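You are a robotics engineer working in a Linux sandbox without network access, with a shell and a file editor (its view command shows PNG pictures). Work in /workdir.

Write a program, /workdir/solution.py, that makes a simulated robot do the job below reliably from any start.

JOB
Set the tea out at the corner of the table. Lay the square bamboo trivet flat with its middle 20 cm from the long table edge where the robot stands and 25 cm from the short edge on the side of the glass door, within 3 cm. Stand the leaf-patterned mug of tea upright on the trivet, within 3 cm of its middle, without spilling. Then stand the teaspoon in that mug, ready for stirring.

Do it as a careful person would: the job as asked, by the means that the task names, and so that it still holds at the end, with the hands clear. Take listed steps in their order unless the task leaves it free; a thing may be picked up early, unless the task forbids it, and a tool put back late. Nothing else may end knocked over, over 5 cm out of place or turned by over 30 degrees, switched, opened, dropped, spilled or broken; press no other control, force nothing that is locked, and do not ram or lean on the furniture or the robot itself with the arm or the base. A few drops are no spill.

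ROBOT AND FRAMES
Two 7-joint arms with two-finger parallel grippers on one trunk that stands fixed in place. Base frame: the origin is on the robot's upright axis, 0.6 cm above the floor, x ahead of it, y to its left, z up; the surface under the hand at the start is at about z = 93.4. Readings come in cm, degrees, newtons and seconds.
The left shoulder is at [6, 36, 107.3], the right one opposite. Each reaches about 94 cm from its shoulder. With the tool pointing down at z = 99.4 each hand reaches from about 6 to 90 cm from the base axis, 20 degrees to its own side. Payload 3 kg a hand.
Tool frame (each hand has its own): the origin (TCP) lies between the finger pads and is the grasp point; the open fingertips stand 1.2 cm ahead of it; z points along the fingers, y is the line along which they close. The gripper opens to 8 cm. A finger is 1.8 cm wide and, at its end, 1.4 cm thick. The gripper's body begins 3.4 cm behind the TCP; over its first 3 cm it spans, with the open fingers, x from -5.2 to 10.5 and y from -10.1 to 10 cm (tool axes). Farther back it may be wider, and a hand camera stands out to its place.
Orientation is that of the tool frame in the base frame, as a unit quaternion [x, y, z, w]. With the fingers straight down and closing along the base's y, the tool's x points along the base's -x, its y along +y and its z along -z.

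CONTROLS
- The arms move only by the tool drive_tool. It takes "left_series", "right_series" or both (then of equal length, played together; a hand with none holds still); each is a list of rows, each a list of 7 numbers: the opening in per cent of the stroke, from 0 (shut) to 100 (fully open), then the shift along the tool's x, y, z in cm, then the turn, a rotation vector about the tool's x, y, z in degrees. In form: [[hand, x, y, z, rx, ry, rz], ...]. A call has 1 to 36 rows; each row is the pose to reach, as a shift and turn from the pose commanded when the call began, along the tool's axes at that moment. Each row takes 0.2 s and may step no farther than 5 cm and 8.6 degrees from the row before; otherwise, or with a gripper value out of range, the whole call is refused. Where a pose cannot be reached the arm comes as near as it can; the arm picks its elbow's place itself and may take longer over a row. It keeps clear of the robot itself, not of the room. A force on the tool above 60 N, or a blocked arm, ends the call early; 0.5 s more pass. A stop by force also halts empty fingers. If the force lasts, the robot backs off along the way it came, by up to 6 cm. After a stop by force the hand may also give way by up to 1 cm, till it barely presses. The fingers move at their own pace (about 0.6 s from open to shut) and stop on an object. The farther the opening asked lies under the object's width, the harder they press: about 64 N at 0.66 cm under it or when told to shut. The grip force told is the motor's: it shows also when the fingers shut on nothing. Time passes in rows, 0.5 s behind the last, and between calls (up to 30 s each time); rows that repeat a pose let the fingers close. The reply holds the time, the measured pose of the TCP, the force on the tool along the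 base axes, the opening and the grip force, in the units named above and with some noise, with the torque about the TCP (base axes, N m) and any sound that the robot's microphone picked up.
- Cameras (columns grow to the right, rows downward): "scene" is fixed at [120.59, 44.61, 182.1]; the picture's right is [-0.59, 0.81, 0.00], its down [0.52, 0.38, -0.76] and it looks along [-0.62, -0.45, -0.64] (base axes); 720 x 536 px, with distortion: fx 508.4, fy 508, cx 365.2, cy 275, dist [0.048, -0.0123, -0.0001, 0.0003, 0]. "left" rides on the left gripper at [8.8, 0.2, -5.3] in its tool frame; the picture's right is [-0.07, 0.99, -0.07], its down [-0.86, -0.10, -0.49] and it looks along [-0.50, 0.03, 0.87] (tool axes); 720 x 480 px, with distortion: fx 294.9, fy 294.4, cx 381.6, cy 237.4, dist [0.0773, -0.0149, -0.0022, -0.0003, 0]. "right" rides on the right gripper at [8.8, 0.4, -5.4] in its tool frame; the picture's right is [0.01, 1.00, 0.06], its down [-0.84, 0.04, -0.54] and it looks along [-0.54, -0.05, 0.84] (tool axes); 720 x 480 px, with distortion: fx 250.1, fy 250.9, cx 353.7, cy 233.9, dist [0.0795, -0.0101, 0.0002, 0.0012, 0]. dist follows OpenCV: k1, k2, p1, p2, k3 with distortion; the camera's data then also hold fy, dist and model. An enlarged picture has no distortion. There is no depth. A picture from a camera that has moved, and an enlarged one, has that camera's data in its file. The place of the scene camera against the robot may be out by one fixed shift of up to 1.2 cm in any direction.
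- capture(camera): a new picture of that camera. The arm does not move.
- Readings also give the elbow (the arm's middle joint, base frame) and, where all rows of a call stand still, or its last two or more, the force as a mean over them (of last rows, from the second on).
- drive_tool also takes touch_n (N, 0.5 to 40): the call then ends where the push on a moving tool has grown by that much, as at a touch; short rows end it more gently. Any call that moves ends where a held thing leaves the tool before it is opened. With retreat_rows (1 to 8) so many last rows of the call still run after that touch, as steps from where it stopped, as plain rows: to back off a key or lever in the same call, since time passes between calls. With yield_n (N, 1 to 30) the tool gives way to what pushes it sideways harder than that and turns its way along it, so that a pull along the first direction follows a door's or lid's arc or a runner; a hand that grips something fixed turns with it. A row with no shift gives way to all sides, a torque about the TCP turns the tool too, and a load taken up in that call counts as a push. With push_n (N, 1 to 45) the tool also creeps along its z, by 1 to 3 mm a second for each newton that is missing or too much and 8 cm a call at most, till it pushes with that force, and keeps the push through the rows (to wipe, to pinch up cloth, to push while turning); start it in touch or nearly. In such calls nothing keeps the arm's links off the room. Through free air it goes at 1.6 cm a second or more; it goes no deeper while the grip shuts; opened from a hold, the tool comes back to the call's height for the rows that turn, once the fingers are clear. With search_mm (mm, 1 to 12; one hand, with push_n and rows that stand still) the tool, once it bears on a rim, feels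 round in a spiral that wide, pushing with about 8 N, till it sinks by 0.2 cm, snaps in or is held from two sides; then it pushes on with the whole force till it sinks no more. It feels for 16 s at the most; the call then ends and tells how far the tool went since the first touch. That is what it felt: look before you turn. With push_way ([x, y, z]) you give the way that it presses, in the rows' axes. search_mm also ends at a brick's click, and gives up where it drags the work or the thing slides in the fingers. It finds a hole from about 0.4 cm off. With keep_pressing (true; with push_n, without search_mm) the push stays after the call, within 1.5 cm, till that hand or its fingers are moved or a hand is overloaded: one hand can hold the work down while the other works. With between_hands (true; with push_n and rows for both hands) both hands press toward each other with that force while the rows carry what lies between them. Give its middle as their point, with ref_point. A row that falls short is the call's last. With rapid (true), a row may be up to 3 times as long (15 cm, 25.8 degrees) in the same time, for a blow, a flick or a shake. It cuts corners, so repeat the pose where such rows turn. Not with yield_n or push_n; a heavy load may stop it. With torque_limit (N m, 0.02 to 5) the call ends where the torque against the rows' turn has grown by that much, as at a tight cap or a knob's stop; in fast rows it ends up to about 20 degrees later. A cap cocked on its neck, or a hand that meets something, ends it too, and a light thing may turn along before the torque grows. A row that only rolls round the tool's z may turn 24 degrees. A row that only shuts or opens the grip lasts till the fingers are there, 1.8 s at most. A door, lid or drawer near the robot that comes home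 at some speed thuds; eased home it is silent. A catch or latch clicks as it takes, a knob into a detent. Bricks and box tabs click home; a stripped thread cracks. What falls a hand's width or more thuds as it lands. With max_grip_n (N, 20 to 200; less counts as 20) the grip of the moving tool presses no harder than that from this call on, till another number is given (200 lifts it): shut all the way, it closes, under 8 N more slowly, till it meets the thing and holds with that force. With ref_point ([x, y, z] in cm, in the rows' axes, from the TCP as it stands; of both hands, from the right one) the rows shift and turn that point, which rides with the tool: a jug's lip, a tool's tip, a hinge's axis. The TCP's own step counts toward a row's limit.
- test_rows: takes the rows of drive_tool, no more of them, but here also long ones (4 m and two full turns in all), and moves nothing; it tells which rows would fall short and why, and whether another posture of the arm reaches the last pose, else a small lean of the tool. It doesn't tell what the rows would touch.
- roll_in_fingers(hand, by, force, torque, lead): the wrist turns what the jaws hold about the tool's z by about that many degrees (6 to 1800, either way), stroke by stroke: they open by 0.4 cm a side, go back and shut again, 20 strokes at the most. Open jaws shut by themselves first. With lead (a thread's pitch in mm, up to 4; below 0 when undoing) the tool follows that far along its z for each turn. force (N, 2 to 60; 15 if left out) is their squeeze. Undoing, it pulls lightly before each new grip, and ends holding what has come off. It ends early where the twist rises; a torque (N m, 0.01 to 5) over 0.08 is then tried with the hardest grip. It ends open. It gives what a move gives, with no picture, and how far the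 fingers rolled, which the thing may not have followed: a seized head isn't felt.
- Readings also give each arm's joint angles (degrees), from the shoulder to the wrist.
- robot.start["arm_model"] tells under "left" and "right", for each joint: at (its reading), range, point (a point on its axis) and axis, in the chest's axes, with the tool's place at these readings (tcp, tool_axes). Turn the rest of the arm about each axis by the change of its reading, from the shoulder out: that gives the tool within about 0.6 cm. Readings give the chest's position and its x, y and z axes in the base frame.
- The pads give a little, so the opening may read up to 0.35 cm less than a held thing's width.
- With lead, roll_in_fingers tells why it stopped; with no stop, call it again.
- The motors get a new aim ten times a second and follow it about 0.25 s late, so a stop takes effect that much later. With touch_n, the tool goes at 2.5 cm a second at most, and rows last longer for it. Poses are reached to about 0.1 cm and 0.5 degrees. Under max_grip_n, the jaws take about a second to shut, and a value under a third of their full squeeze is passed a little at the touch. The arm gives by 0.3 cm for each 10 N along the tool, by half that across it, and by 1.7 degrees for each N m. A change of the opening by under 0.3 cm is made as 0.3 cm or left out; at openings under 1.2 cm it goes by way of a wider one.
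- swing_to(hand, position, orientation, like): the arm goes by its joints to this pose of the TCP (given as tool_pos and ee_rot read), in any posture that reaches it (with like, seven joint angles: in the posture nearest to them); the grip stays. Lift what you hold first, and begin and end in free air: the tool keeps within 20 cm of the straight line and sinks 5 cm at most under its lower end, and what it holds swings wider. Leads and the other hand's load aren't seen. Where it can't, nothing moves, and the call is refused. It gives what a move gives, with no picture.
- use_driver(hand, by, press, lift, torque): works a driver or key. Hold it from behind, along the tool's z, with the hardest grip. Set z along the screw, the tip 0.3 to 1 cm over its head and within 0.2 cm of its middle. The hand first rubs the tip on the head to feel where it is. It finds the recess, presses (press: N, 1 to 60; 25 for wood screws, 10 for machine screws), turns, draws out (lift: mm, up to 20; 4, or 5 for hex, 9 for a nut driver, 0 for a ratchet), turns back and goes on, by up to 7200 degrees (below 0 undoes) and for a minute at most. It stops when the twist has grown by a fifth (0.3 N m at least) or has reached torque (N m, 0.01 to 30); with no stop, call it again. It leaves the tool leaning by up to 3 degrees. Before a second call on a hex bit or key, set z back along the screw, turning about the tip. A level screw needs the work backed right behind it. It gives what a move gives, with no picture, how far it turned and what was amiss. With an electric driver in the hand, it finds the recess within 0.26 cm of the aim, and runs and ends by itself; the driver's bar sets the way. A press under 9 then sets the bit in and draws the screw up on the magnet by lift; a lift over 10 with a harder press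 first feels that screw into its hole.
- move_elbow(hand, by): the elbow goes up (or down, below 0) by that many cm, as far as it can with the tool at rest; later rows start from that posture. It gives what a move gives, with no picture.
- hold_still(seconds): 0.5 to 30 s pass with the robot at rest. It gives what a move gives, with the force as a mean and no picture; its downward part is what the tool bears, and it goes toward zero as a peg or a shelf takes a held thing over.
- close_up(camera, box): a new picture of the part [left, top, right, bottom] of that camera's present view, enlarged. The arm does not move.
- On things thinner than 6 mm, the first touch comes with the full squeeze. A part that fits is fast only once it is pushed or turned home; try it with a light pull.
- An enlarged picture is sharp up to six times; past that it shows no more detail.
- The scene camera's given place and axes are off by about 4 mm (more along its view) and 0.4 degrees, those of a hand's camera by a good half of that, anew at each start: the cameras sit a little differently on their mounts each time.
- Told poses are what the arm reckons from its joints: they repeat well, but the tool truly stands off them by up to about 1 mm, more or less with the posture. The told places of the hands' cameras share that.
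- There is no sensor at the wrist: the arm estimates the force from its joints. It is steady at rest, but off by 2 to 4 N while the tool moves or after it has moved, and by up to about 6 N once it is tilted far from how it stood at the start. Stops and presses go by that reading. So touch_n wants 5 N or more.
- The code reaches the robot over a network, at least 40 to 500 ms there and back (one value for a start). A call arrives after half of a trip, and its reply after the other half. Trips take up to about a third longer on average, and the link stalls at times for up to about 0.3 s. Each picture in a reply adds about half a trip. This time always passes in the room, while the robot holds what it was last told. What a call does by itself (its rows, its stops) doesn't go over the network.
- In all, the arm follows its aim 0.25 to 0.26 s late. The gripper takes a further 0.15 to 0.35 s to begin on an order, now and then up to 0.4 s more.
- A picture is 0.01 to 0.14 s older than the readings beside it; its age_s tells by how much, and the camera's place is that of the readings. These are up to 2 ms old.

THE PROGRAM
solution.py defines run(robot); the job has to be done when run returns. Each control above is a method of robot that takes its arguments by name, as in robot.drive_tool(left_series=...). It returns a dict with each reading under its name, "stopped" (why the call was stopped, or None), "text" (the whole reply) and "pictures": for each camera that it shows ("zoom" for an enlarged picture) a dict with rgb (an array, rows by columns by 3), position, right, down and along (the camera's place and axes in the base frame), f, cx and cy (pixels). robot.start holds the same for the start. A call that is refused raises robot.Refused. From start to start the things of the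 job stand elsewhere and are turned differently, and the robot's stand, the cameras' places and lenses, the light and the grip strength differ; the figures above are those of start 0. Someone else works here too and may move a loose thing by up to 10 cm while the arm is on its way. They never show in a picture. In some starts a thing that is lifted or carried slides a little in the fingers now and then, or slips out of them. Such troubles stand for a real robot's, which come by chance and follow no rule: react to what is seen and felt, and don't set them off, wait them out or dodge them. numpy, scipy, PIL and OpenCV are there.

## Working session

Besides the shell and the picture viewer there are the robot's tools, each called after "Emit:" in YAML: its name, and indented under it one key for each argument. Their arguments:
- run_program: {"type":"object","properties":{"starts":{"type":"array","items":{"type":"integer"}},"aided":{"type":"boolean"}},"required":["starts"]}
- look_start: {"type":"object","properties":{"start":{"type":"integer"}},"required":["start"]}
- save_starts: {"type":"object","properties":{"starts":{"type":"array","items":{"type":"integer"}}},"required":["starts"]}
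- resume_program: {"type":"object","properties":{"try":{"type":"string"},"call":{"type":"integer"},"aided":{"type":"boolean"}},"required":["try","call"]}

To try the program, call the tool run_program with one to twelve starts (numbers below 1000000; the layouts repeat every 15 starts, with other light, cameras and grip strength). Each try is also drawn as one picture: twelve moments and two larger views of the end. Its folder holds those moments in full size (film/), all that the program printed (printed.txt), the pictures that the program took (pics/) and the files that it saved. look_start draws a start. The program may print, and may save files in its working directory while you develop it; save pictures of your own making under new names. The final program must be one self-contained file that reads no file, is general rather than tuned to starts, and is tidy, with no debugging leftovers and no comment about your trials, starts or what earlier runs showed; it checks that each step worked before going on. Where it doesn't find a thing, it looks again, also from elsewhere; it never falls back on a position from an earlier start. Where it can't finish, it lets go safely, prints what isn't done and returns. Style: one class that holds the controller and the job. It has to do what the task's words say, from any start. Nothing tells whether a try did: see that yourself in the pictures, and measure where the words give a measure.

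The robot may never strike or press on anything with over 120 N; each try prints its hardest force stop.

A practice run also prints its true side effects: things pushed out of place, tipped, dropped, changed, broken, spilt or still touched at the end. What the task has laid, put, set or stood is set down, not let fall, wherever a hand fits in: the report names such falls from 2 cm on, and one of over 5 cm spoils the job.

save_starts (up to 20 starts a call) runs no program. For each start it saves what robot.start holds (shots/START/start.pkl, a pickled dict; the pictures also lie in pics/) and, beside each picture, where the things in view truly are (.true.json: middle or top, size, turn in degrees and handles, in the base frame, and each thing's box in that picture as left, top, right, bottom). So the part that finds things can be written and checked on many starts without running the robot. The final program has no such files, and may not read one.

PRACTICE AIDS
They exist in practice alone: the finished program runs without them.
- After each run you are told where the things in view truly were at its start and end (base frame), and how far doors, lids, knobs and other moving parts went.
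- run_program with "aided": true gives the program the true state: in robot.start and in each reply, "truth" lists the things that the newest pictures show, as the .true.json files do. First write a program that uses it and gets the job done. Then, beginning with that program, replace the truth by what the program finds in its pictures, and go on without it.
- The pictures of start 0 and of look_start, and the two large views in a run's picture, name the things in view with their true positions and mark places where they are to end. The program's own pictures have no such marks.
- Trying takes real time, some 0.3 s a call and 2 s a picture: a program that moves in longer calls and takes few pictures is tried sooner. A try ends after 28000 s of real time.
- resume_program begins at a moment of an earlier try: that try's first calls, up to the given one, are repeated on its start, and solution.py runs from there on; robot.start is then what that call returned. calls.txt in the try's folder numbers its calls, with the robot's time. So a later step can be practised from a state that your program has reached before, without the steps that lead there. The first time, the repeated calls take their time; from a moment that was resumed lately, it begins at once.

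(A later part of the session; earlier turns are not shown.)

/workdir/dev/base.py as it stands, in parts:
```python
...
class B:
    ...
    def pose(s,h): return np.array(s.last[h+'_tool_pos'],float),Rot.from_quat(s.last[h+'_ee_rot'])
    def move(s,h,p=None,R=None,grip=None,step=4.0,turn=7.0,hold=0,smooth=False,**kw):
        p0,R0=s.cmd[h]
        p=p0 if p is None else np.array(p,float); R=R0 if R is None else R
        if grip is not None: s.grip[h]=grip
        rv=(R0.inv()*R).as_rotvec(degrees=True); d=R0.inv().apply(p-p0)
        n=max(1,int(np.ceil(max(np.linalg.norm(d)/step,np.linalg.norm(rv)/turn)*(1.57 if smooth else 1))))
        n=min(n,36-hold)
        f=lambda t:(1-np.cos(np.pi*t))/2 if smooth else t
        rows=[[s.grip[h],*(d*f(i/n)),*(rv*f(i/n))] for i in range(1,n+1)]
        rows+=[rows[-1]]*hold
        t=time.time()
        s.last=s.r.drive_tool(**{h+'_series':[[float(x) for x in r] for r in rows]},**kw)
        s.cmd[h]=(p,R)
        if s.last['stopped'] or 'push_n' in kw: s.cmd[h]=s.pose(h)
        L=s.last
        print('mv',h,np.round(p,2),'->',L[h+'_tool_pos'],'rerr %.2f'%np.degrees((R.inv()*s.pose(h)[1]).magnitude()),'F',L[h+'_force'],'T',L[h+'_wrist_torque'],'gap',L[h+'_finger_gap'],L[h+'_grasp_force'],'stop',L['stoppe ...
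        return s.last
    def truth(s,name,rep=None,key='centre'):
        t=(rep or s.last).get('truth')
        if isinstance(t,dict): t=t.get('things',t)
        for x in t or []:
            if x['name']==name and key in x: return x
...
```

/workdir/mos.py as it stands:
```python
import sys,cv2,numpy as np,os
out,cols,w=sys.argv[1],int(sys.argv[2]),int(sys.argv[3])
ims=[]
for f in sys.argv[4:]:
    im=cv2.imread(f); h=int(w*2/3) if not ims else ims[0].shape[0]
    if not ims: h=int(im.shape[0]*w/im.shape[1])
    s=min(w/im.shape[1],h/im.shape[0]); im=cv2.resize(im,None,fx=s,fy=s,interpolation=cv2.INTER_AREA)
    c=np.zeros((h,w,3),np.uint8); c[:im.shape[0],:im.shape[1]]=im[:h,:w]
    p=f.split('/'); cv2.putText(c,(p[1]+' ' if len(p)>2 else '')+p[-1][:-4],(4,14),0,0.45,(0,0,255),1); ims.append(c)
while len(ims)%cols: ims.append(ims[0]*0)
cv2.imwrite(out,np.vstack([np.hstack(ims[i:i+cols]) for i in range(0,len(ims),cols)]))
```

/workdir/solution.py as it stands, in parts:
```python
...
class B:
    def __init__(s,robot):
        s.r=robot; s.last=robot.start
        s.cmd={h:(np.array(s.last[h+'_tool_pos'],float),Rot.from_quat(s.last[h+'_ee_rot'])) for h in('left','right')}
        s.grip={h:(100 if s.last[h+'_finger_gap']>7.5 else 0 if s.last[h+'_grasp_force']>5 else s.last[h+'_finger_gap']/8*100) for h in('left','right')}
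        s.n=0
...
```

View /workdir/pics/a.png

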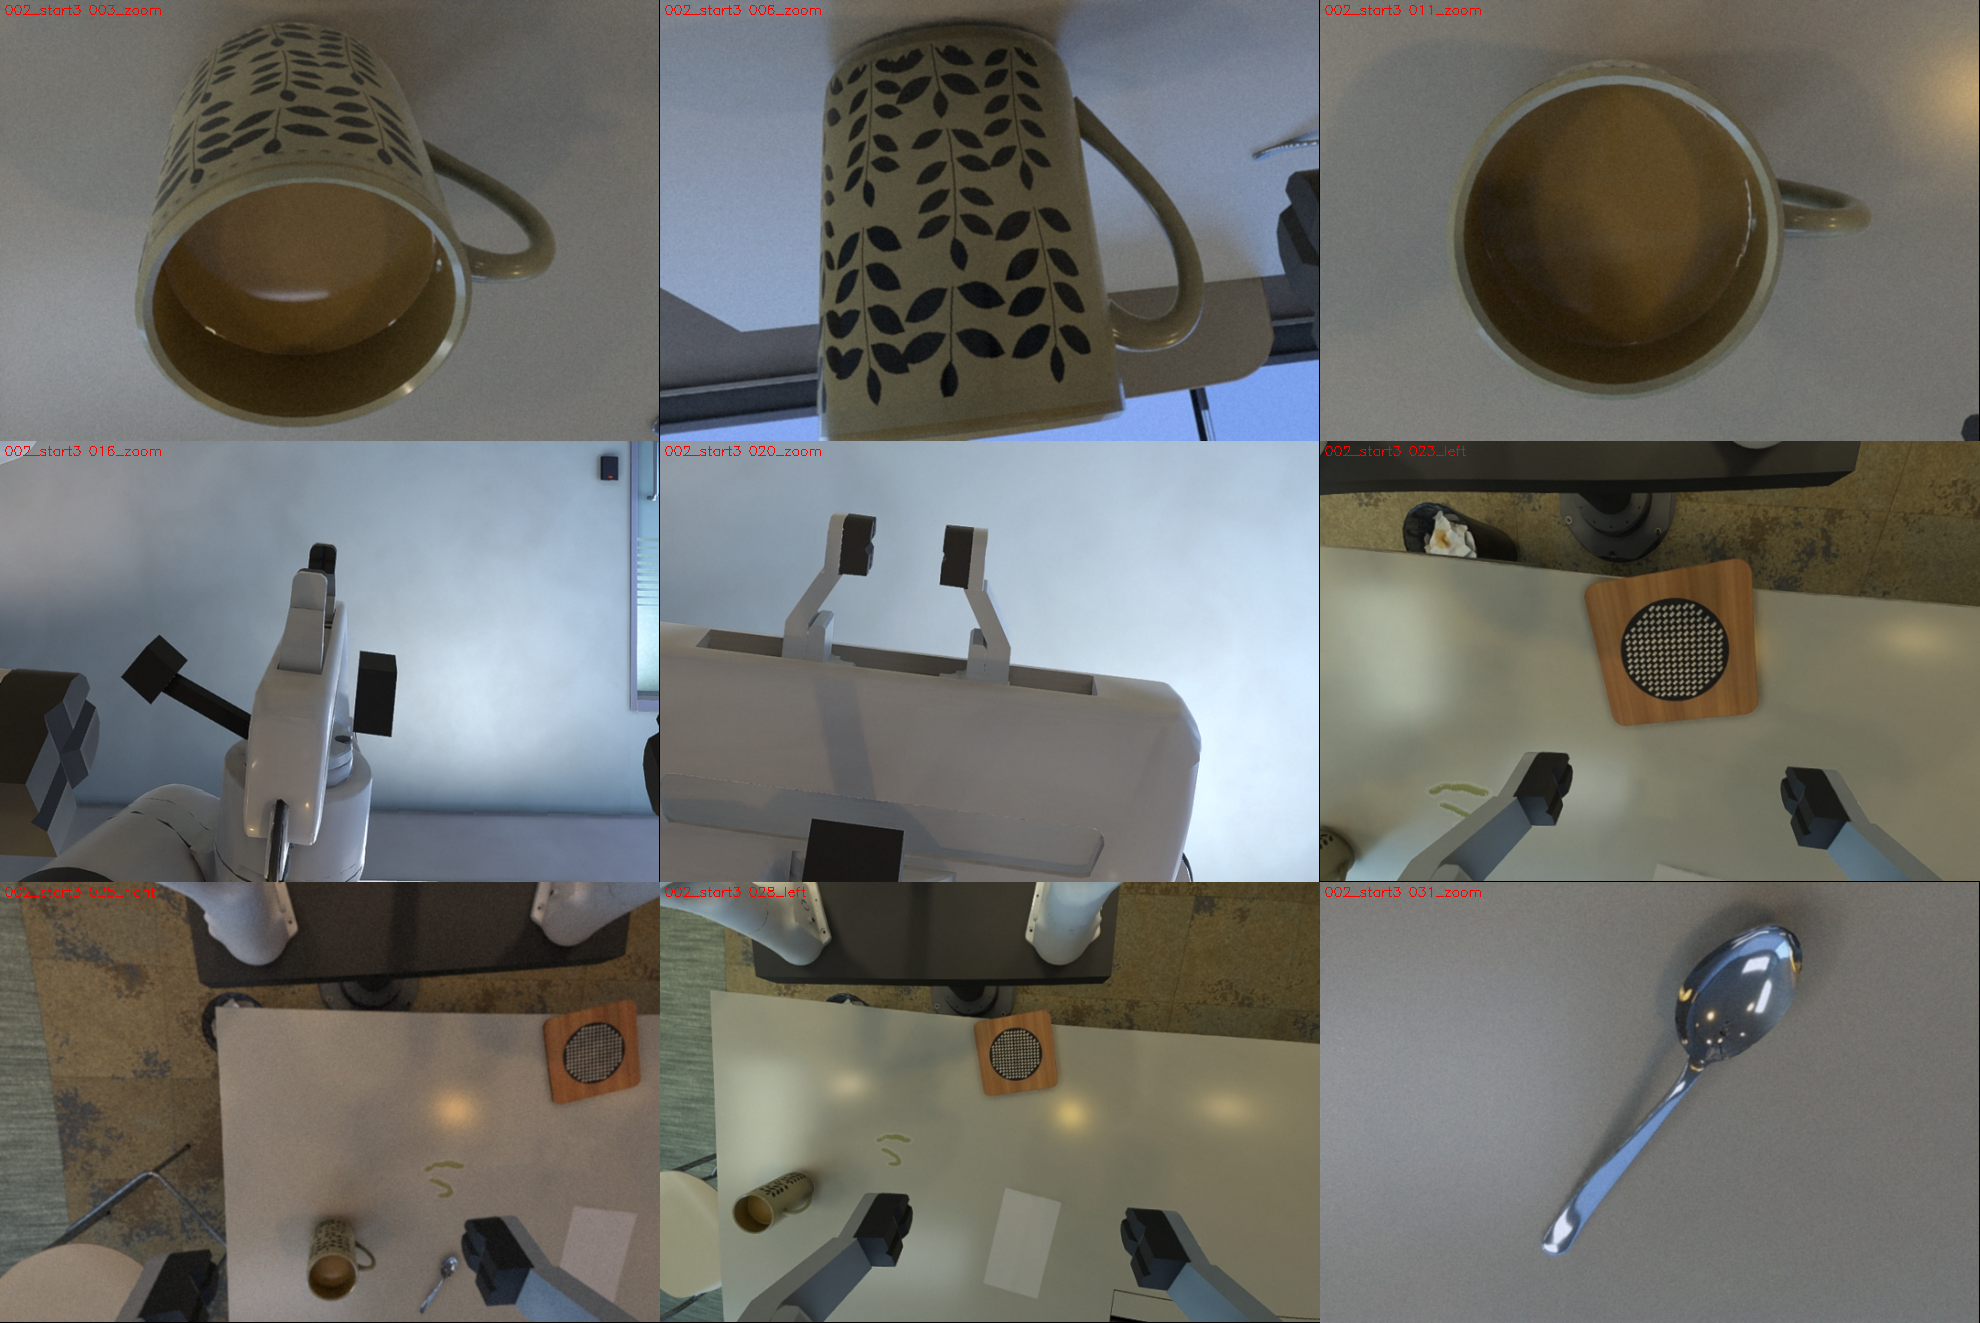

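```bash
cd /workdir; cat > dev/m1.py <<'E'
import json,numpy as np
P='runs/002_start3/pics/'
def cam(n):
    c=json.load(open(P+n+'.json')); return {k:np.array(v) if isinstance(v,list) else v for k,v in c.items()}
def ray(c,u,v):
    u,v=u*720/660,v*720/660
    return c['along']+c['right']*(u-c['cx'])/c['f']+c['down']*(v-c['cy'])/c['f']
def onz(c,u,v,z,ax=2):
    r=ray(c,u,v); return c['position']+r*(z-c['position'][ax])/r[ax]
c=cam('003_zoom')
for n,p in dict(far_outer=(302,428),far_inner=(302,417),near_inner=(310,182),near_outer=(310,172),l=(138,305),r=(470,285)).items(): print(n,onz(c,*p,103.7).round(2))
x=onz(c,302,417,103.7)[0]
print('tea',onz(c,302,354,x,0).round(2))
c=cam('011_zoom')
for n,p in dict(far_outer=(297,397),far_inner=(297,383),near_inner=(297,84),near_outer=(297,68),l=(131,235),li=(145,235),ri=(447,235),r=(464,235),h=(552,217),h1=(470,208),h2=(470,237)).items(): print(n,onz(c,*p,103.7 if n[0]!='h' else 101.5).round(2))
c=cam('006_zoom')
for p in [(455,342),(485,350),(520,338),(540,305),(538,255),(515,200),(470,145),(418,98),(455,305),(485,322),(510,305),(516,270),(495,215),(460,170),(422,135)]: print(onz(c,*p,69,0).round(2)-[69,-24.1,93.7])
c=cam('016_zoom')
for n,p in dict(cam1=(160,194),cam2=(122,236),cam3=(150,262),cam4=(186,220),box1=(360,211),box2=(397,215),box3=(392,296),b1=(258,250),b2=(345,200),fl1=(225,325),fl2=(372,335)).items(): print(n,(onz(c,*p,-22,1)-[41.96,-22,117.32]).round(2))
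E
python3 dev/m1.py
```

```text
far_outer [ 72.81 -24.39 103.7 ]
far_inner [ 72.38 -24.36 103.7 ]
near_inner [ 64.89 -23.67 103.7 ]
near_outer [ 64.63 -23.65 103.7 ]
l [ 67.97 -28.05 103.7 ]
r [ 68.31 -19.86 103.7 ]
tea [ 72.38 -24.25 101.3 ]
far_outer [ 72.61 -24.35 103.7 ]
far_inner [ 72.25 -24.32 103.7 ]
near_inner [ 64.79 -23.71 103.7 ]
near_outer [ 64.4  -23.68 103.7 ]
l [ 68.14 -28.04 103.7 ]
li [ 68.17 -27.71 103.7 ]
ri [ 68.87 -20.28 103.7 ]
r [ 68.91 -19.85 103.7 ]
h [ 69.22 -16.86 101.5 ]
h1 [ 68.75 -19.17 101.5 ]
h2 [ 69.56 -19.23 101.5 ]
[0.   4.31 8.7 ]
[0.   5.13 8.98]
[0.   6.21 8.79]
[0.   7.   8.03]
[0.   7.29 6.73]
[0.   6.97 5.12]
[0.   5.9  3.31]
[0.   4.46 1.6 ]
[0.   4.49 7.78]
[0.   5.28 8.3 ]
[0.   6.12 7.95]
[0.   6.52 7.06]
[0.   6.24 5.49]
[0.   5.41 4.05]
[0.   4.38 2.84]
cam1 [-9.45  0.    3.84]
cam2 [-11.71   0.     6.47]
cam3 [-9.9   0.    7.93]
cam4 [-7.78  0.    5.31]
box1 [2.76 0.   4.25]
box2 [4.97 0.   4.38]
box3 [4.78 0.   9.09]
b1 [-3.3   0.    6.86]
b2 [1.85 0.   3.65]
fl1 [-5.15  0.   11.36]
fl2 [ 3.65  0.   11.41]
```

```bash
cd /workdir; python3 - <<'E'
s=open('dev/base.py').read()
s=s.replace("if s.last['stopped'] or 'push_n' in kw: s.cmd[h]=s.pose(h)","if s.last['stopped'] or 'push_n' in kw or np.linalg.norm(s.pose(h)[0]-p)>0.6: s.cmd[h]=s.pose(h); print('   TEXT',[l for l in s.last['text'].split('\\n') if not l.startswith(('left','right','chest','clock'))])")
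open('dev/base.py','w').write(s)
E
cat dev/base.py > solution.py; cat >> solution.py <<'E'
def run(robot):
    b=B(robot)
    mug=np.array(b.truth('leaf mug',key='top')['top']); zt=mug[2]-0.6
    sp=b.truth('teaspoon'); tv=np.array(b.truth('bamboo trivet')['centre'])
    co=b.truth("table's near right corner",key='top'); a=np.radians(co['yaw']+90)
    goal=np.array(co['top'][:2])+6*np.array([np.cos(a),np.sin(a)])-5*np.array([-np.sin(a),np.cos(a)])
    print(goal)
    r=robot.test_rows(right_series=[[100,-10,0,10,0,0,0],[100,-40,0,10,0,0,0],[100,0,0,0,0,0,150]]); print({k:v for k,v in r.items() if k!='truth'})
    r=robot.test_rows(right_series=[[100,-10,0,10,0,0,0]]); print({k:v for k,v in r.items() if k!='truth'})
    def T(n):
        r=robot.capture(camera='scene'); print('   TRUE',b.truth(n,r))
    b.move('right',[45,-50,zt+30])
    b.move('left',[50,10,zt+5],grip=0)
    b.move('left',[50,10,zt],step=0.3,touch_n=6)
    b.move('left',[50,10,zt+5],grip=100)
    b.move('left',[*tv[:2],zt+4])
    b.move('left',[*tv[:2],zt],step=0.3,touch_n=6)
    z=b.pose('left')[0][2]
    b.move('left',[42,22,z],step=0.6,push_n=12)
    T('bamboo trivet')
    z=b.pose('left')[0][2]
    b.move('left',[42,-12,z],step=1.2,push_n=12)
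    T('bamboo trivet')
    z=b.pose('left')[0][2]
    b.move('left',[*goal,z],step=1.2,push_n=12)
    T('bamboo trivet')
    b.move('left',[*goal,zt+20])
    b.move('left',[45,35,zt+30])
    h='right'
    g=mug+[0,-3.83,0]; g[2]=zt+10-0.6
    b.move(h,g+[0,0,8],grip=35)
    b.move(h,g,step=1)
    robot.capture(camera=h)
    b.move(h,grip=0,hold=3)
    T('leaf-patterned mug')
    robot.capture(camera=h)
    b.move(h,g+[0,0,2],step=.4,hold=3)
    T('leaf-patterned mug')
    robot.capture(camera=h)
    g2=np.array([goal[0],goal[1]-3.83,g[2]+2])
    b.move(h,g2,step=2,smooth=True,hold=3)
    T('leaf-patterned mug')
    robot.capture(camera=h)
    b.move(h,g2-[0,0,2],step=.2,touch_n=7)
    T('leaf-patterned mug')
    b.move(h,grip=35,hold=3)
    b.move(h,g2+[0,0,12],step=2)
    T('leaf-patterned mug')
E
```

```text
(no output)
```

Emit:
run_program:
  starts: [3]
  aided: true

```text
start 3: the program ran to its end; ended at 61 s after 33 calls; force stops 0; side effects: none; picture: runs/003_start3/film.png
truly, at the start (base frame, cm): bamboo trivet middle [37.3, 24.9, 94.1], turned -81.0 degrees; table's near right corner top [41.5, -11.2, 93.7], turned -95.0 degrees; leaf-patterned mug middle [68.6, -22.4, 98.7], turned -96.0 degrees; bamboo trivet top [37.3, 24.9, 94.4], turned -79.0 degrees; teaspoon middle [80.6, -4.4, 94.4], turned 150.0 degrees; leaf mug top [68.4, -24.1, 94.3], turned -96.0 degrees; paper napkin middle [79.4, 27.0, 93.7], its own corners [[69.3, 35.5, 93.9], [66.7, 23.3, 93.7], [89.4, 18.5, 93.7], [92.0, 30.8, 93.7]], 100% lying open
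truly, at the end (base frame, cm): bamboo trivet middle [47.0, -16.7, 94.1], turned -81.0 degrees; table's near right corner top [41.5, -11.2, 93.7], turned -95.0 degrees; leaf-patterned mug middle [47.3, -15.2, 99.5], turned -97.0 degrees; teaspoon middle [80.6, -4.4, 94.4], turned 150.0 degrees
None clk 33.3 [] 2.8s
mv right [ 68.4  -27.93 111.1 ] -> [68.32, -28.02, 111.18] rerr 0.28 F [-2.9, 1.6, 0.2] T [-0.04, -0.34, 0.03] gap 2.78 0.2 stop None clk 36.7 [] 3.1s
mv right [ 68.4  -27.93 103.1 ] -> [68.36, -27.9, 103.18] rerr 0.26 F [-2.6, -0.4, -0.1] T [0.09, -0.22, 0.07] gap 2.78 0.1 stop None clk 39.9 [] 2.5s
mv right [ 68.4  -27.93 103.1 ] -> [68.46, -27.88, 103.18] rerr 0.51 F [-4.1, 0.9, 0.2] T [0.28, -0.28, 0.12] gap 0.55 45.8 stop None clk 42.6 [] 2.7s
   TRUE {'name': 'leaf-patterned mug', 'centre': [68.6, -22.4, 98.7], 'size': [11.5, 8.0, 10.0], 'yaw': -97.0, 'tilt': 0, 'foot_top_z': [93.7, 103.7], 'handles': [[69.2, -17.3, 100.0]]}
mv right [ 68.4  -27.93 105.1 ] -> [68.45, -27.93, 105.14] rerr 0.20 F [-2.6, -0.1, -5.5] T [-0.21, -0.24, -0.1] gap 0.55 46.1 stop None clk 45.9 [] 4.0s
   TRUE {'name': 'leaf-patterned mug', 'centre': [68.6, -22.5, 100.6], 'size': [11.5, 8.0, 10.0], 'yaw': -97.0, 'tilt': 1, 'foot_top_z': [95.4, 105.7], 'handles': [[69.2, -17.4, 101.8]]}
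mv right [ 47.04 -20.53 105.1 ] -> [47.08, -20.52, 105.15] rerr 0.20 F [-1.9, 0.0, -4.7] T [-0.21, -0.23, -0.01] gap 0.55 46.3 stop None clk 51.9 [] 8.3s
   TRUE {'name': 'leaf-patterned mug', 'centre': [47.2, -15.1, 100.6], 'size': [11.5, 8.0, 10.0], 'yaw': -97.0, 'tilt': 1, 'foot_top_z': [95.5, 105.7], 'handles': [[47.8, -10.0, 101.8]]}
   TEXT ["stopped in row 8 (right hand): the force on the tool changed by as much as was asked; the commanded pose now lies on the row's line, as far along as the tool got"]
mv right [ 47.04 -20.53 103.1 ] -> [47.12, -20.52, 104.07] rerr 0.38 F [-2.3, 1.7, -1.2] T [-0.28, -0.33, 0.06] gap 0.55 45.9 stop stopped in row 8 (right hand): the force on the tool changed by as much as was asked; the commanded pose now lies on the row's line, as far along as the tool got clk 55.4 [] 4.4s
   TRUE {'name': 'leaf-patterned mug', 'centre': [47.3, -15.1, 99.5], 'size': [11.5, 8.0, 10.0], 'yaw': -97.0, 'tilt': 1, 'foot_top_z': [94.4, 104.6], 'handles': [[47.9, -10.0, 100.7]]}
mv right [ 47.12 -20.52 104.07] -> [47.12, -20.51, 104.07] rerr 0.16 F [-2.5, 1.5, 3.8] T [-0.11, -0.39, 0.01] gap 2.83 0.0 stop None clk 57.9 [] 2.3s
mv right [ 47.04 -20.53 117.1 ] -> [46.94, -20.5, 117.11] rerr 0.16 F [-2.5, 1.4, 1.2] T [-0.14, -0.38, 0.05] gap 2.83 0.0 stop None clk 60.1 [] 1.8s
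   TRUE {'name': 'leaf-patterned mug', 'centre': [47.3, -15.2, 99.5], 'size': [11.5, 8.0, 10.0], 'yaw': -97.0, 'tilt': 0, 'foot_top_z': [94.5, 104.5], 'handles': [[47.9, -10.1, 100.8]]}
```

```bash
cd /workdir; ls runs; cat runs/003*/printed.txt | cut -c1-1200 | head -24
```

```text
002_start3
003_start3
[ 47.04138947 -16.70390795]
{'stopped': None, 'text': 'right hand would fall short: row 2, 3 (row 2: the arm is stretched; short by 15.2 cm and 0.0 degrees; another posture of the arm reaches the last pose)', 'right hand would fall short': 'row 2, 3 (row 2: the arm is stretched; short by 15.2 cm and 0.0 degrees; another posture of the arm reaches the last pose)', 'pictures': {}}
{'stopped': None, 'text': 'every row is in reach', 'every row is in reach': '', 'pictures': {}}
mv right [ 45.  -50.  123.7] -> [45.02, -50.05, 123.73] rerr 0.26 F [-1.6, 1.6, 0.0] T [-0.04, -0.12, -0.03] gap 7.99 0.1 stop None clk 2.9 [] 1.9s
mv left [50.  10.  98.7] -> [50.01, 10.05, 98.7] rerr 0.28 F [-0.8, 0.1, 0.7] T [-0.06, -0.03, 0.29] gap 0.0 35.1 stop None clk 5.1 [] 1.9s
   TEXT ["stopped in row 15 (left hand): the force on the tool changed by as much as was asked; the commanded pose now lies on the row's line, as far along as the tool got"]
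mv left [50.  10.  93.7] -> [50.05, 10.04, 94.9] rerr 0.26 F [-0.6, 0.2, 0.6] T [-0.09, -0.12, 0.36] gap 0.0 35.4 stop stopped in row 15 (left hand): the force on the tool changed by as much as was asked; the commanded pose now lies on the row's line, as far along as the tool got clk 8.9 [] 3.7s
mv left [50.  10.  98.7] -> [49.94, 9.98, 98.7] rerr 0.11 F [0.4, -0.6, -0.1] T [0.09, -0.03, 0.18] gap 7.99 0.1 stop None clk 10.5 [] 1.2s
mv left [37.3 24.9 97.7] -> [37.28, 24.9, 97.58] rerr 0.41 F [0.1, -0.7, 0.5] T [0.17, 0.02, 0.16] gap 7.99 0.0 stop None clk 12.2 [] 2.0s
   TEXT ["stopped in row 9 (left hand): the force on the tool changed by as much as was asked; the commanded pose now lies on the row's line, as far along as the tool got"]
mv left [37.3 24.9 93.7] -> [37.28, 24.93, 95.71] rerr 0.11 F [0.6, 0.3, 0.6] T [0.0, 0.21, 0.39] gap 7.99 0.1 stop stopped in row 9 (left hand): the force on the tool changed by as much as was asked; the commanded pose now lies on the row's line, as far along as the tool got clk 14.8 [] 2.3s
   TEXT []
mv left [42.   22.   95.71] -> [41.98, 21.99, 95.69] rerr 0.11 F [-5.0, 3.1, 12.7] T [-0.23, -0.09, 0.25] gap 7.99 0.1 stop None clk 17.7 [] 3.6s
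   TRUE {'name': 'bamboo trivet', 'centre': [42.0, 22.0, 94.1], 'size': [15.8, 15.8, 0.8], 'yaw': -81.0, 'tilt': 0, 'foot_top_z': [93.7, 94.5]}
   TEXT []
mv left [ 42.   -12.    95.69] -> [41.99, -12.08, 95.7] rerr 0.16 F [1.5, 5.6, 12.1] T [-0.17, 0.12, 0.17] gap 7.99 0.1 stop None clk 24.9 [] 9.6s
   TRUE {'name': 'bamboo trivet', 'centre': [42.0, -12.1, 94.1], 'size': [15.8, 15.8, 0.8], 'yaw': -81.0, 'tilt': 0, 'foot_top_z': [93.7, 94.5]}
   TEXT []
mv left [ 47.04 -16.7   95.7 ] -> [46.92, -16.74, 95.68] rerr 0.16 F [-3.9, 4.6, 13.7] T [-0.24, -0.04, 0.35] gap 7.99 0.0 stop None clk 27.3 [] 2.9s
   TRUE {'name': 'bamboo trivet', 'centre': [47.0, -16.7, 94.1], 'size': [15.8, 15.8, 0.8], 'yaw': -81.0, 'tilt': 0, 'foot_top_z': [93.7, 94.5]}
   TEXT []
mv left [ 47.04 -16.7  113.7 ] -> [47.03, -16.57, 113.08] rerr 0.16 F [-0.4, -1.4, -1.0] T [0.18, 0.0, 0.16] gap 7.99 0.0 stop None clk 29.6 [] 2.0s
mv left [ 45.   35.  123.7] -> [45.1, 34.95, 123.75] rerr 0.11 F [1.1, -0.8, 0.1] T [0.07, -0.02, 0.19] gap 7.99 0.1 stop None clk 33.3 [] 2.8s
mv right [ 68.4  -27.93 111.1 ] -> [68.32, -28.02, 111.18] rerr 0.28 F [-2.9, 1.6, 0.2] T [-0.04, -0.34, 0.03] gap 2.78 0.2 stop None clk 36.7 [] 3.1s
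```

```bash
cd /workdir; cat > dev/collect.py <<'E'
import numpy as np, cv2, pickle, time
from scipy.spatial.transform import Rotation
HANDS=('left','right')
def direction(a): return np.array([np.cos(np.radians(a)),np.sin(np.radians(a))])
def bearing(v): return np.degrees(np.arctan2(v[1],v[0]))
def wrap(a,about=0.): return (a-about+180)%360-180+about
def attitude(p): return Rotation.from_euler('ZYX',[p[3],-p[4],180+p[5]],degrees=True)
class C:
    def __init__(s,robot):
        s.robot=robot; s.state=robot.start
        s.shoulder={h:np.array(s.state['chest position'])+s.state['arm_model'][h]['point'][0] for h in HANDS}
        s.aim={h:s.measured(h,180) for h in HANDS}; s.opening={h:100 for h in HANDS}
    def measured(s,h,about):
        a,b,c=Rotation.from_quat(s.state[h+'_ee_rot']).as_euler('ZYX',degrees=True)
        return np.array([*s.state[h+'_tool_pos'],wrap(a,about),-b,wrap(c-180)])
    def rows(s,h,poses):
        back=attitude(s.aim[h]).inv()
        return [[s.opening[h],*back.apply(p[:3]-s.aim[h][:3]).tolist(),*(back*attitude(p)).as_rotvec(degrees=True).tolist()] for p in poses]
    def go(s,h,p):
        p=np.array(p,float); d=p-s.aim[h]
        n=int(max(np.linalg.norm(d[:3])/4.5,np.linalg.norm(d[3:])/8))+1
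        s.state=s.robot.drive_tool(**{h+'_series':s.rows(h,[s.aim[h]+d*i/n for i in list(range(1,n+1))+[n]])})
        m=s.measured(h,p[3]); e=m-p
        print(h,p.round(1),'err',e.round(2),s.state['stopped'],s.state[h+'_joint angles'],'span %.1f'%s.span(h,p))
        s.aim[h]=m if np.abs(e[:3]).max()>.35 or np.abs(e[3:]).max()>1.2 else p+.3*e
    def span(s,h,p):
        z=attitude(p).apply([0,0,1]); v=p[:3]-20.7*z-s.shoulder[h]; a=v@z
        return np.hypot(a,np.linalg.norm(v-a*z)-8.8)
    def viewpose(s,h,T,D):
        hd=wrap(bearing(s.shoulder[h]-T),180)
        for pitch in (20,30,10,40,0,-10,-20,-30):
            p=np.array([0,0,0,hd,pitch,0.])
            p[:3]=T-attitude(p).apply(np.array([8.8,0,-5.3])+D*np.array([-np.sin(.35),0,np.cos(.35)]))
            p[2]=max(p[2],94+17)
            if 27<s.span(h,p)<68: return p
def run(robot):
    c=C(robot); out=[]; T={}
    def note(r):
        for t in r['truth']: T[t['name']+('' if 'centre' in t else ' top')]=t
    note(robot.start)
    def shot(tag,cam):
        r=robot.capture(camera=cam); note(r); p=r['pictures'][cam]
        if cam!='scene': p['tool']=c.measured(cam,180); p['gap']=8.
        out.append((tag,cam,p)); return p
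    for k,p in robot.start['pictures'].items():
        if k!='scene': p['tool']=c.measured(k,180); p['gap']=8.
        out.append(('start',k,p))
    for h,sg in(('left',1),('right',-1)):
        c.go(h,[56,sg*25,131,180,-3,0])
    for h in HANDS: shot('far',h)
    for h,sg in(('left',1),('right',-1)):
        c.go(h,[40,sg*28,137,180,20,0])
    for h in HANDS: shot('near',h)
    park={h:[36,sg*48,128,180,10,0] for h,sg in(('left',1),('right',-1))}
    for h in HANDS: c.go(h,park[h])
    shot('parked','scene')
    zt=T['teaspoon']['foot_top_z'][0]
    m=T['leaf-patterned mug']; mug=np.array([*(np.array(m['centre'][:2])+1.72*direction(m['yaw'])),zt+10])
    for tag,P,D in(('trivet',np.array(T['bamboo trivet']['centre']),28),('mug',mug,20),('spoon',np.array(T['teaspoon']['centre']),26)):
        h=min(HANDS,key=lambda h:np.linalg.norm(P-c.shoulder[h]))
        c.go(h,c.viewpose(h,P,D)); shot(tag,h); c.go(h,park[h])
    for _,_,p in out: p['rgb']=cv2.imencode('.png',p['rgb'])[1]
    pickle.dump((out,T),open('data.pkl','wb'))
E
cp dev/collect.py solution.py
```

```text
(no output)
```

Emit:
run_program:
  starts: [0,13]
  aided: true

```text
start 0: the program ran to its end; ended at 34 s after 20 calls; force stops 0; side effects: none; picture: runs/004_start0/film.png
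truly, at the start (base frame, cm): bamboo trivet middle [37.4, 38.7, 93.8], turned -72.0 degrees; table's near right corner top [35.4, -18.7, 93.4], turned -89.0 degrees; leaf-patterned mug middle [92.3, -36.7, 98.4], turned -95.0 degrees; bamboo trivet top [37.4, 38.7, 94.1], turned -70.0 degrees; teaspoon middle [65.8, 4.0, 94.1], turned 149.0 degrees; leaf mug top [92.2, -38.4, 94.0], turned -95.0 degrees; paper napkin middle [69.0, 23.4, 93.5], its own corners [[58.0, 30.8, 93.6], [56.8, 18.3, 93.5], [79.9, 16.0, 93.4], [81.1, 28.5, 93.4]], 100% lying open
truly, at the end (base frame, cm): bamboo trivet middle [37.4, 38.7, 93.8], turned -72.0 degrees; table's near right corner top [35.4, -18.7, 93.4], turned -89.0 degrees; leaf-patterned mug middle [92.3, -36.7, 98.4], turned -95.0 degrees; bamboo trivet top [37.4, 38.7, 94.1], turned -70.0 degrees; teaspoon middle [65.8, 4.0, 94.1], turned 149.0 degrees; leaf mug top [92.2, -38.4, 94.0], turned -95.0 degrees
left [ 56.  25. 131. 180.  -3.   0.] err [ 0.    0.    0.03 -0.11  0.02  0.11] None [9.2, -7.9, 3.1, 93.0, -0.1, 92.0, 12.2] span 60.3
right [ 56. -25. 131. 180.  -3.   0.] err [-0.01 -0.06  0.06  0.    0.02  0.  ] None [7.6, -8.0, 4.5, 93.0, 0.0, 92.0, 12.0] span 60.3
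left [ 40.  28. 137. 180.  20.   0.] err [-0.02 -0.05  0.02  0.   -0.19  0.  ] None [8.5, -15.7, 1.6, 88.1, 4.7, 127.1, 12.2] span 61.9
right [ 40. -28. 137. 180.  20.   0.] err [-0.05 -0.01  0.06  0.   -0.19  0.  ] None [6.9, -15.8, 2.7, 88.1, 4.9, 127.1, 11.7] span 61.9
left [ 36.  48. 128. 180.  10.   0.] err [-0.03  0.04 -0.04  0.   -0.02  0.  ] None [1.8, -34.9, -14.0, 118.2, -9.9, 105.7, -11.0] span 50.3
right [ 36. -48. 128. 180.  10.   0.] err [-0.04 -0.03 -0.05 -0.13  0.1   0.13] None [0.3, -34.7, -13.0, 118.2, -9.5, 105.6, -11.5] span 50.3
left [ 43.8  39.3 113.8 185.   20.    0. ] err [ 0.02  0.03  0.   -0.03  0.16 -0.18] None [4.5, -18.9, -8.3, 126.0, -2.2, 92.8, 2.4] span 46.8
left [ 36.  48. 128. 180.  10.   0.] err [-0.03  0.05 -0.01  0.23 -0.13 -0.02] None [2.4, -35.1, -14.4, 118.2, -10.1, 105.7, -10.5] span 50.3
right [ 87.1 -38.3 116.1 178.4 -30.    0. ] err [-0.    0.02 -0.06 -0.15 -0.02  0.13] None [4.6, 32.6, -8.7, 69.9, 6.1, 47.9, -2.6] span 67.0
right [ 36. -48. 128. 180.  10.   0.] err [-0.03 -0.05  0.03  0.25  0.1  -0.25] None [0.8, -34.7, -13.5, 118.0, -9.5, 105.8, -11.7] span 50.3
left [ 65.7   4.1 113.2 151.9   0.    0. ] err [-0.08 -0.05 -0.05  0.12  0.19  0.17] None [21.8, 22.5, 8.1, 79.0, -2.9, 78.8, 1.9] span 64.6
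left [ 36.  48. 128. 180.  10.   0.] err [-0.11  0.03  0.02 -0.01 -0.13  0.12] None [2.1, -35.1, -14.2, 118.2, -9.9, 105.7, -10.8] span 50.3

start 13: the program ran to its end; ended at 29 s after 20 calls; force stops 0; side effects: none; picture: runs/004_start13/film.png
truly, at the start (base frame, cm): bamboo trivet middle [39.8, 24.3, 94.1], turned 152.0 degrees; table's near right corner top [41.8, -23.0, 93.7], turned -93.0 degrees; leaf-patterned mug middle [64.7, -26.4, 98.7], turned -93.0 degrees; bamboo trivet top [39.8, 24.3, 94.4], turned 154.0 degrees; teaspoon middle [78.2, -15.8, 94.4], turned -150.0 degrees; leaf mug top [64.6, -28.1, 94.3], turned -93.0 degrees; paper napkin middle [78.6, 16.3, 93.7], its own corners [[68.3, 24.5, 93.8], [66.1, 12.2, 93.7], [88.9, 8.1, 93.7], [91.1, 20.4, 93.7]], 100% lying open
truly, at the end (base frame, cm): bamboo trivet middle [39.8, 24.3, 94.1], turned 152.0 degrees; table's near right corner top [41.8, -23.0, 93.7], turned -93.0 degrees; leaf-patterned mug middle [64.7, -26.4, 98.7], turned -93.0 degrees; bamboo trivet top [39.8, 24.3, 94.4], turned 154.0 degrees; teaspoon middle [78.2, -15.8, 94.4], turned -150.0 degrees
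left [ 56.  25. 131. 180.  -3.   0.] err [-0.06  0.06 -0.04  0.23  0.25  0.01] None [13.3, -7.9, -0.7, 93.0, -0.7, 92.3, 12.8] span 60.3
right [ 56. -25. 131. 180.  -3.   0.] err [-0.02  0.07  0.    0.24  0.14  0.24] None [2.1, -8.0, 9.6, 92.9, 0.6, 92.2, 11.5] span 60.3
left [ 40.  28. 137. 180.  20.   0.] err [ 0.01  0.05 -0.03 -0.28 -0.08  0.28] None [12.5, -15.8, -1.7, 88.3, 4.3, 126.9, 12.7] span 61.9
right [ 40. -28. 137. 180.  20.   0.] err [ 0.   -0.05 -0.01 -0.24 -0.3   0.04] None [1.5, -16.0, 6.8, 88.4, 5.6, 126.9, 10.7] span 61.9
left [ 36.  48. 128. 180.  10.   0.] err [ 0.02 -0.02 -0.01 -0.13 -0.02  0.13] None [7.0, -35.6, -17.3, 117.9, -11.4, 106.3, -8.6] span 50.3
right [ 36. -48. 128. 180.  10.   0.] err [-0.06  0.05 -0.03  0.01  0.21 -0.12] None [-4.4, -34.1, -9.9, 118.2, -7.8, 105.4, -13.7] span 50.3
left [ 45.9  22.2 114.1 160.9  20.    0. ] err [-0.02 -0.01 -0.02 -0.09  0.07  0.12] None [19.6, -11.3, -0.5, 118.3, 0.0, 93.1, -0.1] span 50.4
left [ 36.  48. 128. 180.  10.   0.] err [-0.06  0.02  0.02  0.24 -0.24 -0.14] None [6.4, -35.8, -16.9, 118.1, -11.4, 106.0, -8.6] span 50.3
right [ 68.8 -27.6 116.6 187.7  10.    0. ] err [-0.02  0.08 -0.13 -0.05  0.12  0.02] None [6.2, 21.7, 1.9, 73.3, -0.6, 95.1, 0.5] span 66.2
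right [ 36. -48. 128. 180.  10.   0.] err [-0.06 -0.05 -0.03 -0.12 -0.13  0.01] None [-5.1, -34.2, -9.6, 118.4, -7.7, 105.0, -13.9] span 50.3
right [ 74.9 -16.7 113.2 195.6 -10.    0. ] err [ 0.06  0.03  0.03  0.05  0.01 -0.25] None [10.2, 23.4, 6.9, 80.2, -2.9, 66.5, 1.4] span 64.2
right [ 36. -48. 128. 180.  10.   0.] err [ 0.    0.08 -0.07  0.23 -0.24 -0.02] None [-5.5, -34.4, -9.2, 118.6, -7.6, 104.8, -14.2] span 50.3
```

```bash
cd /workdir; ls runs runs/004*/ runs/004*/pics; df -h . | tail -1; free -g
```

```text
runs:
002_start3
003_start3
004_start0
004_start13

runs/004_start0/:
calls.txt
data.pkl
film
film.png
pics
printed.txt
solution.py

runs/004_start0/pics:
000_left.json
000_left.png
000_right.json
000_right.png
000_scene.json
000_scene.png
003_left.json
003_left.png
004_right.json
004_right.png
008_left.json
008_left.png
009_right.json
009_right.png
013_scene.json
013_scene.png
015_left.json
015_left.png
019_right.json
019_right.png
023_left.json
023_left.png

runs/004_start13/:
calls.txt
data.pkl
film
film.png
pics
printed.txt
solution.py

runs/004_start13/pics:
000_left.json
000_left.png
000_right.json
000_right.png
000_scene.json
000_scene.png
003_left.json
003_left.png
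004_right.json
004_right.png
008_left.json
008_left.png
009_right.json
009_right.png
013_scene.json
013_scene.png
015_left.json
015_left.png
019_right.json
019_right.png
023_right.json
023_right.png
/dev/vda        252G  1.5G   80G   2% /
               total        used        free      shared  buff/cache   available
Mem:               3           0           3           0           0           3
Swap:              0           0           0
```

```bash
cd /workdir; grep -v "print(" dev/collect.py > solution.py; P=runs/004_start0/pics; Q=runs/004_start13/pics; python3 mos.py pics/a.png 4 500 $P/003* $P/004* $P/008* $P/009* $P/015* $P/019* $P/023* $Q/003* 2>/dev/null; python3 mos.py pics/a.png 4 500 $P/0{03,04,08,09,15,19,23}*png $Q/0{03,04,08,09,19}*png
```

```text
(no output)
```

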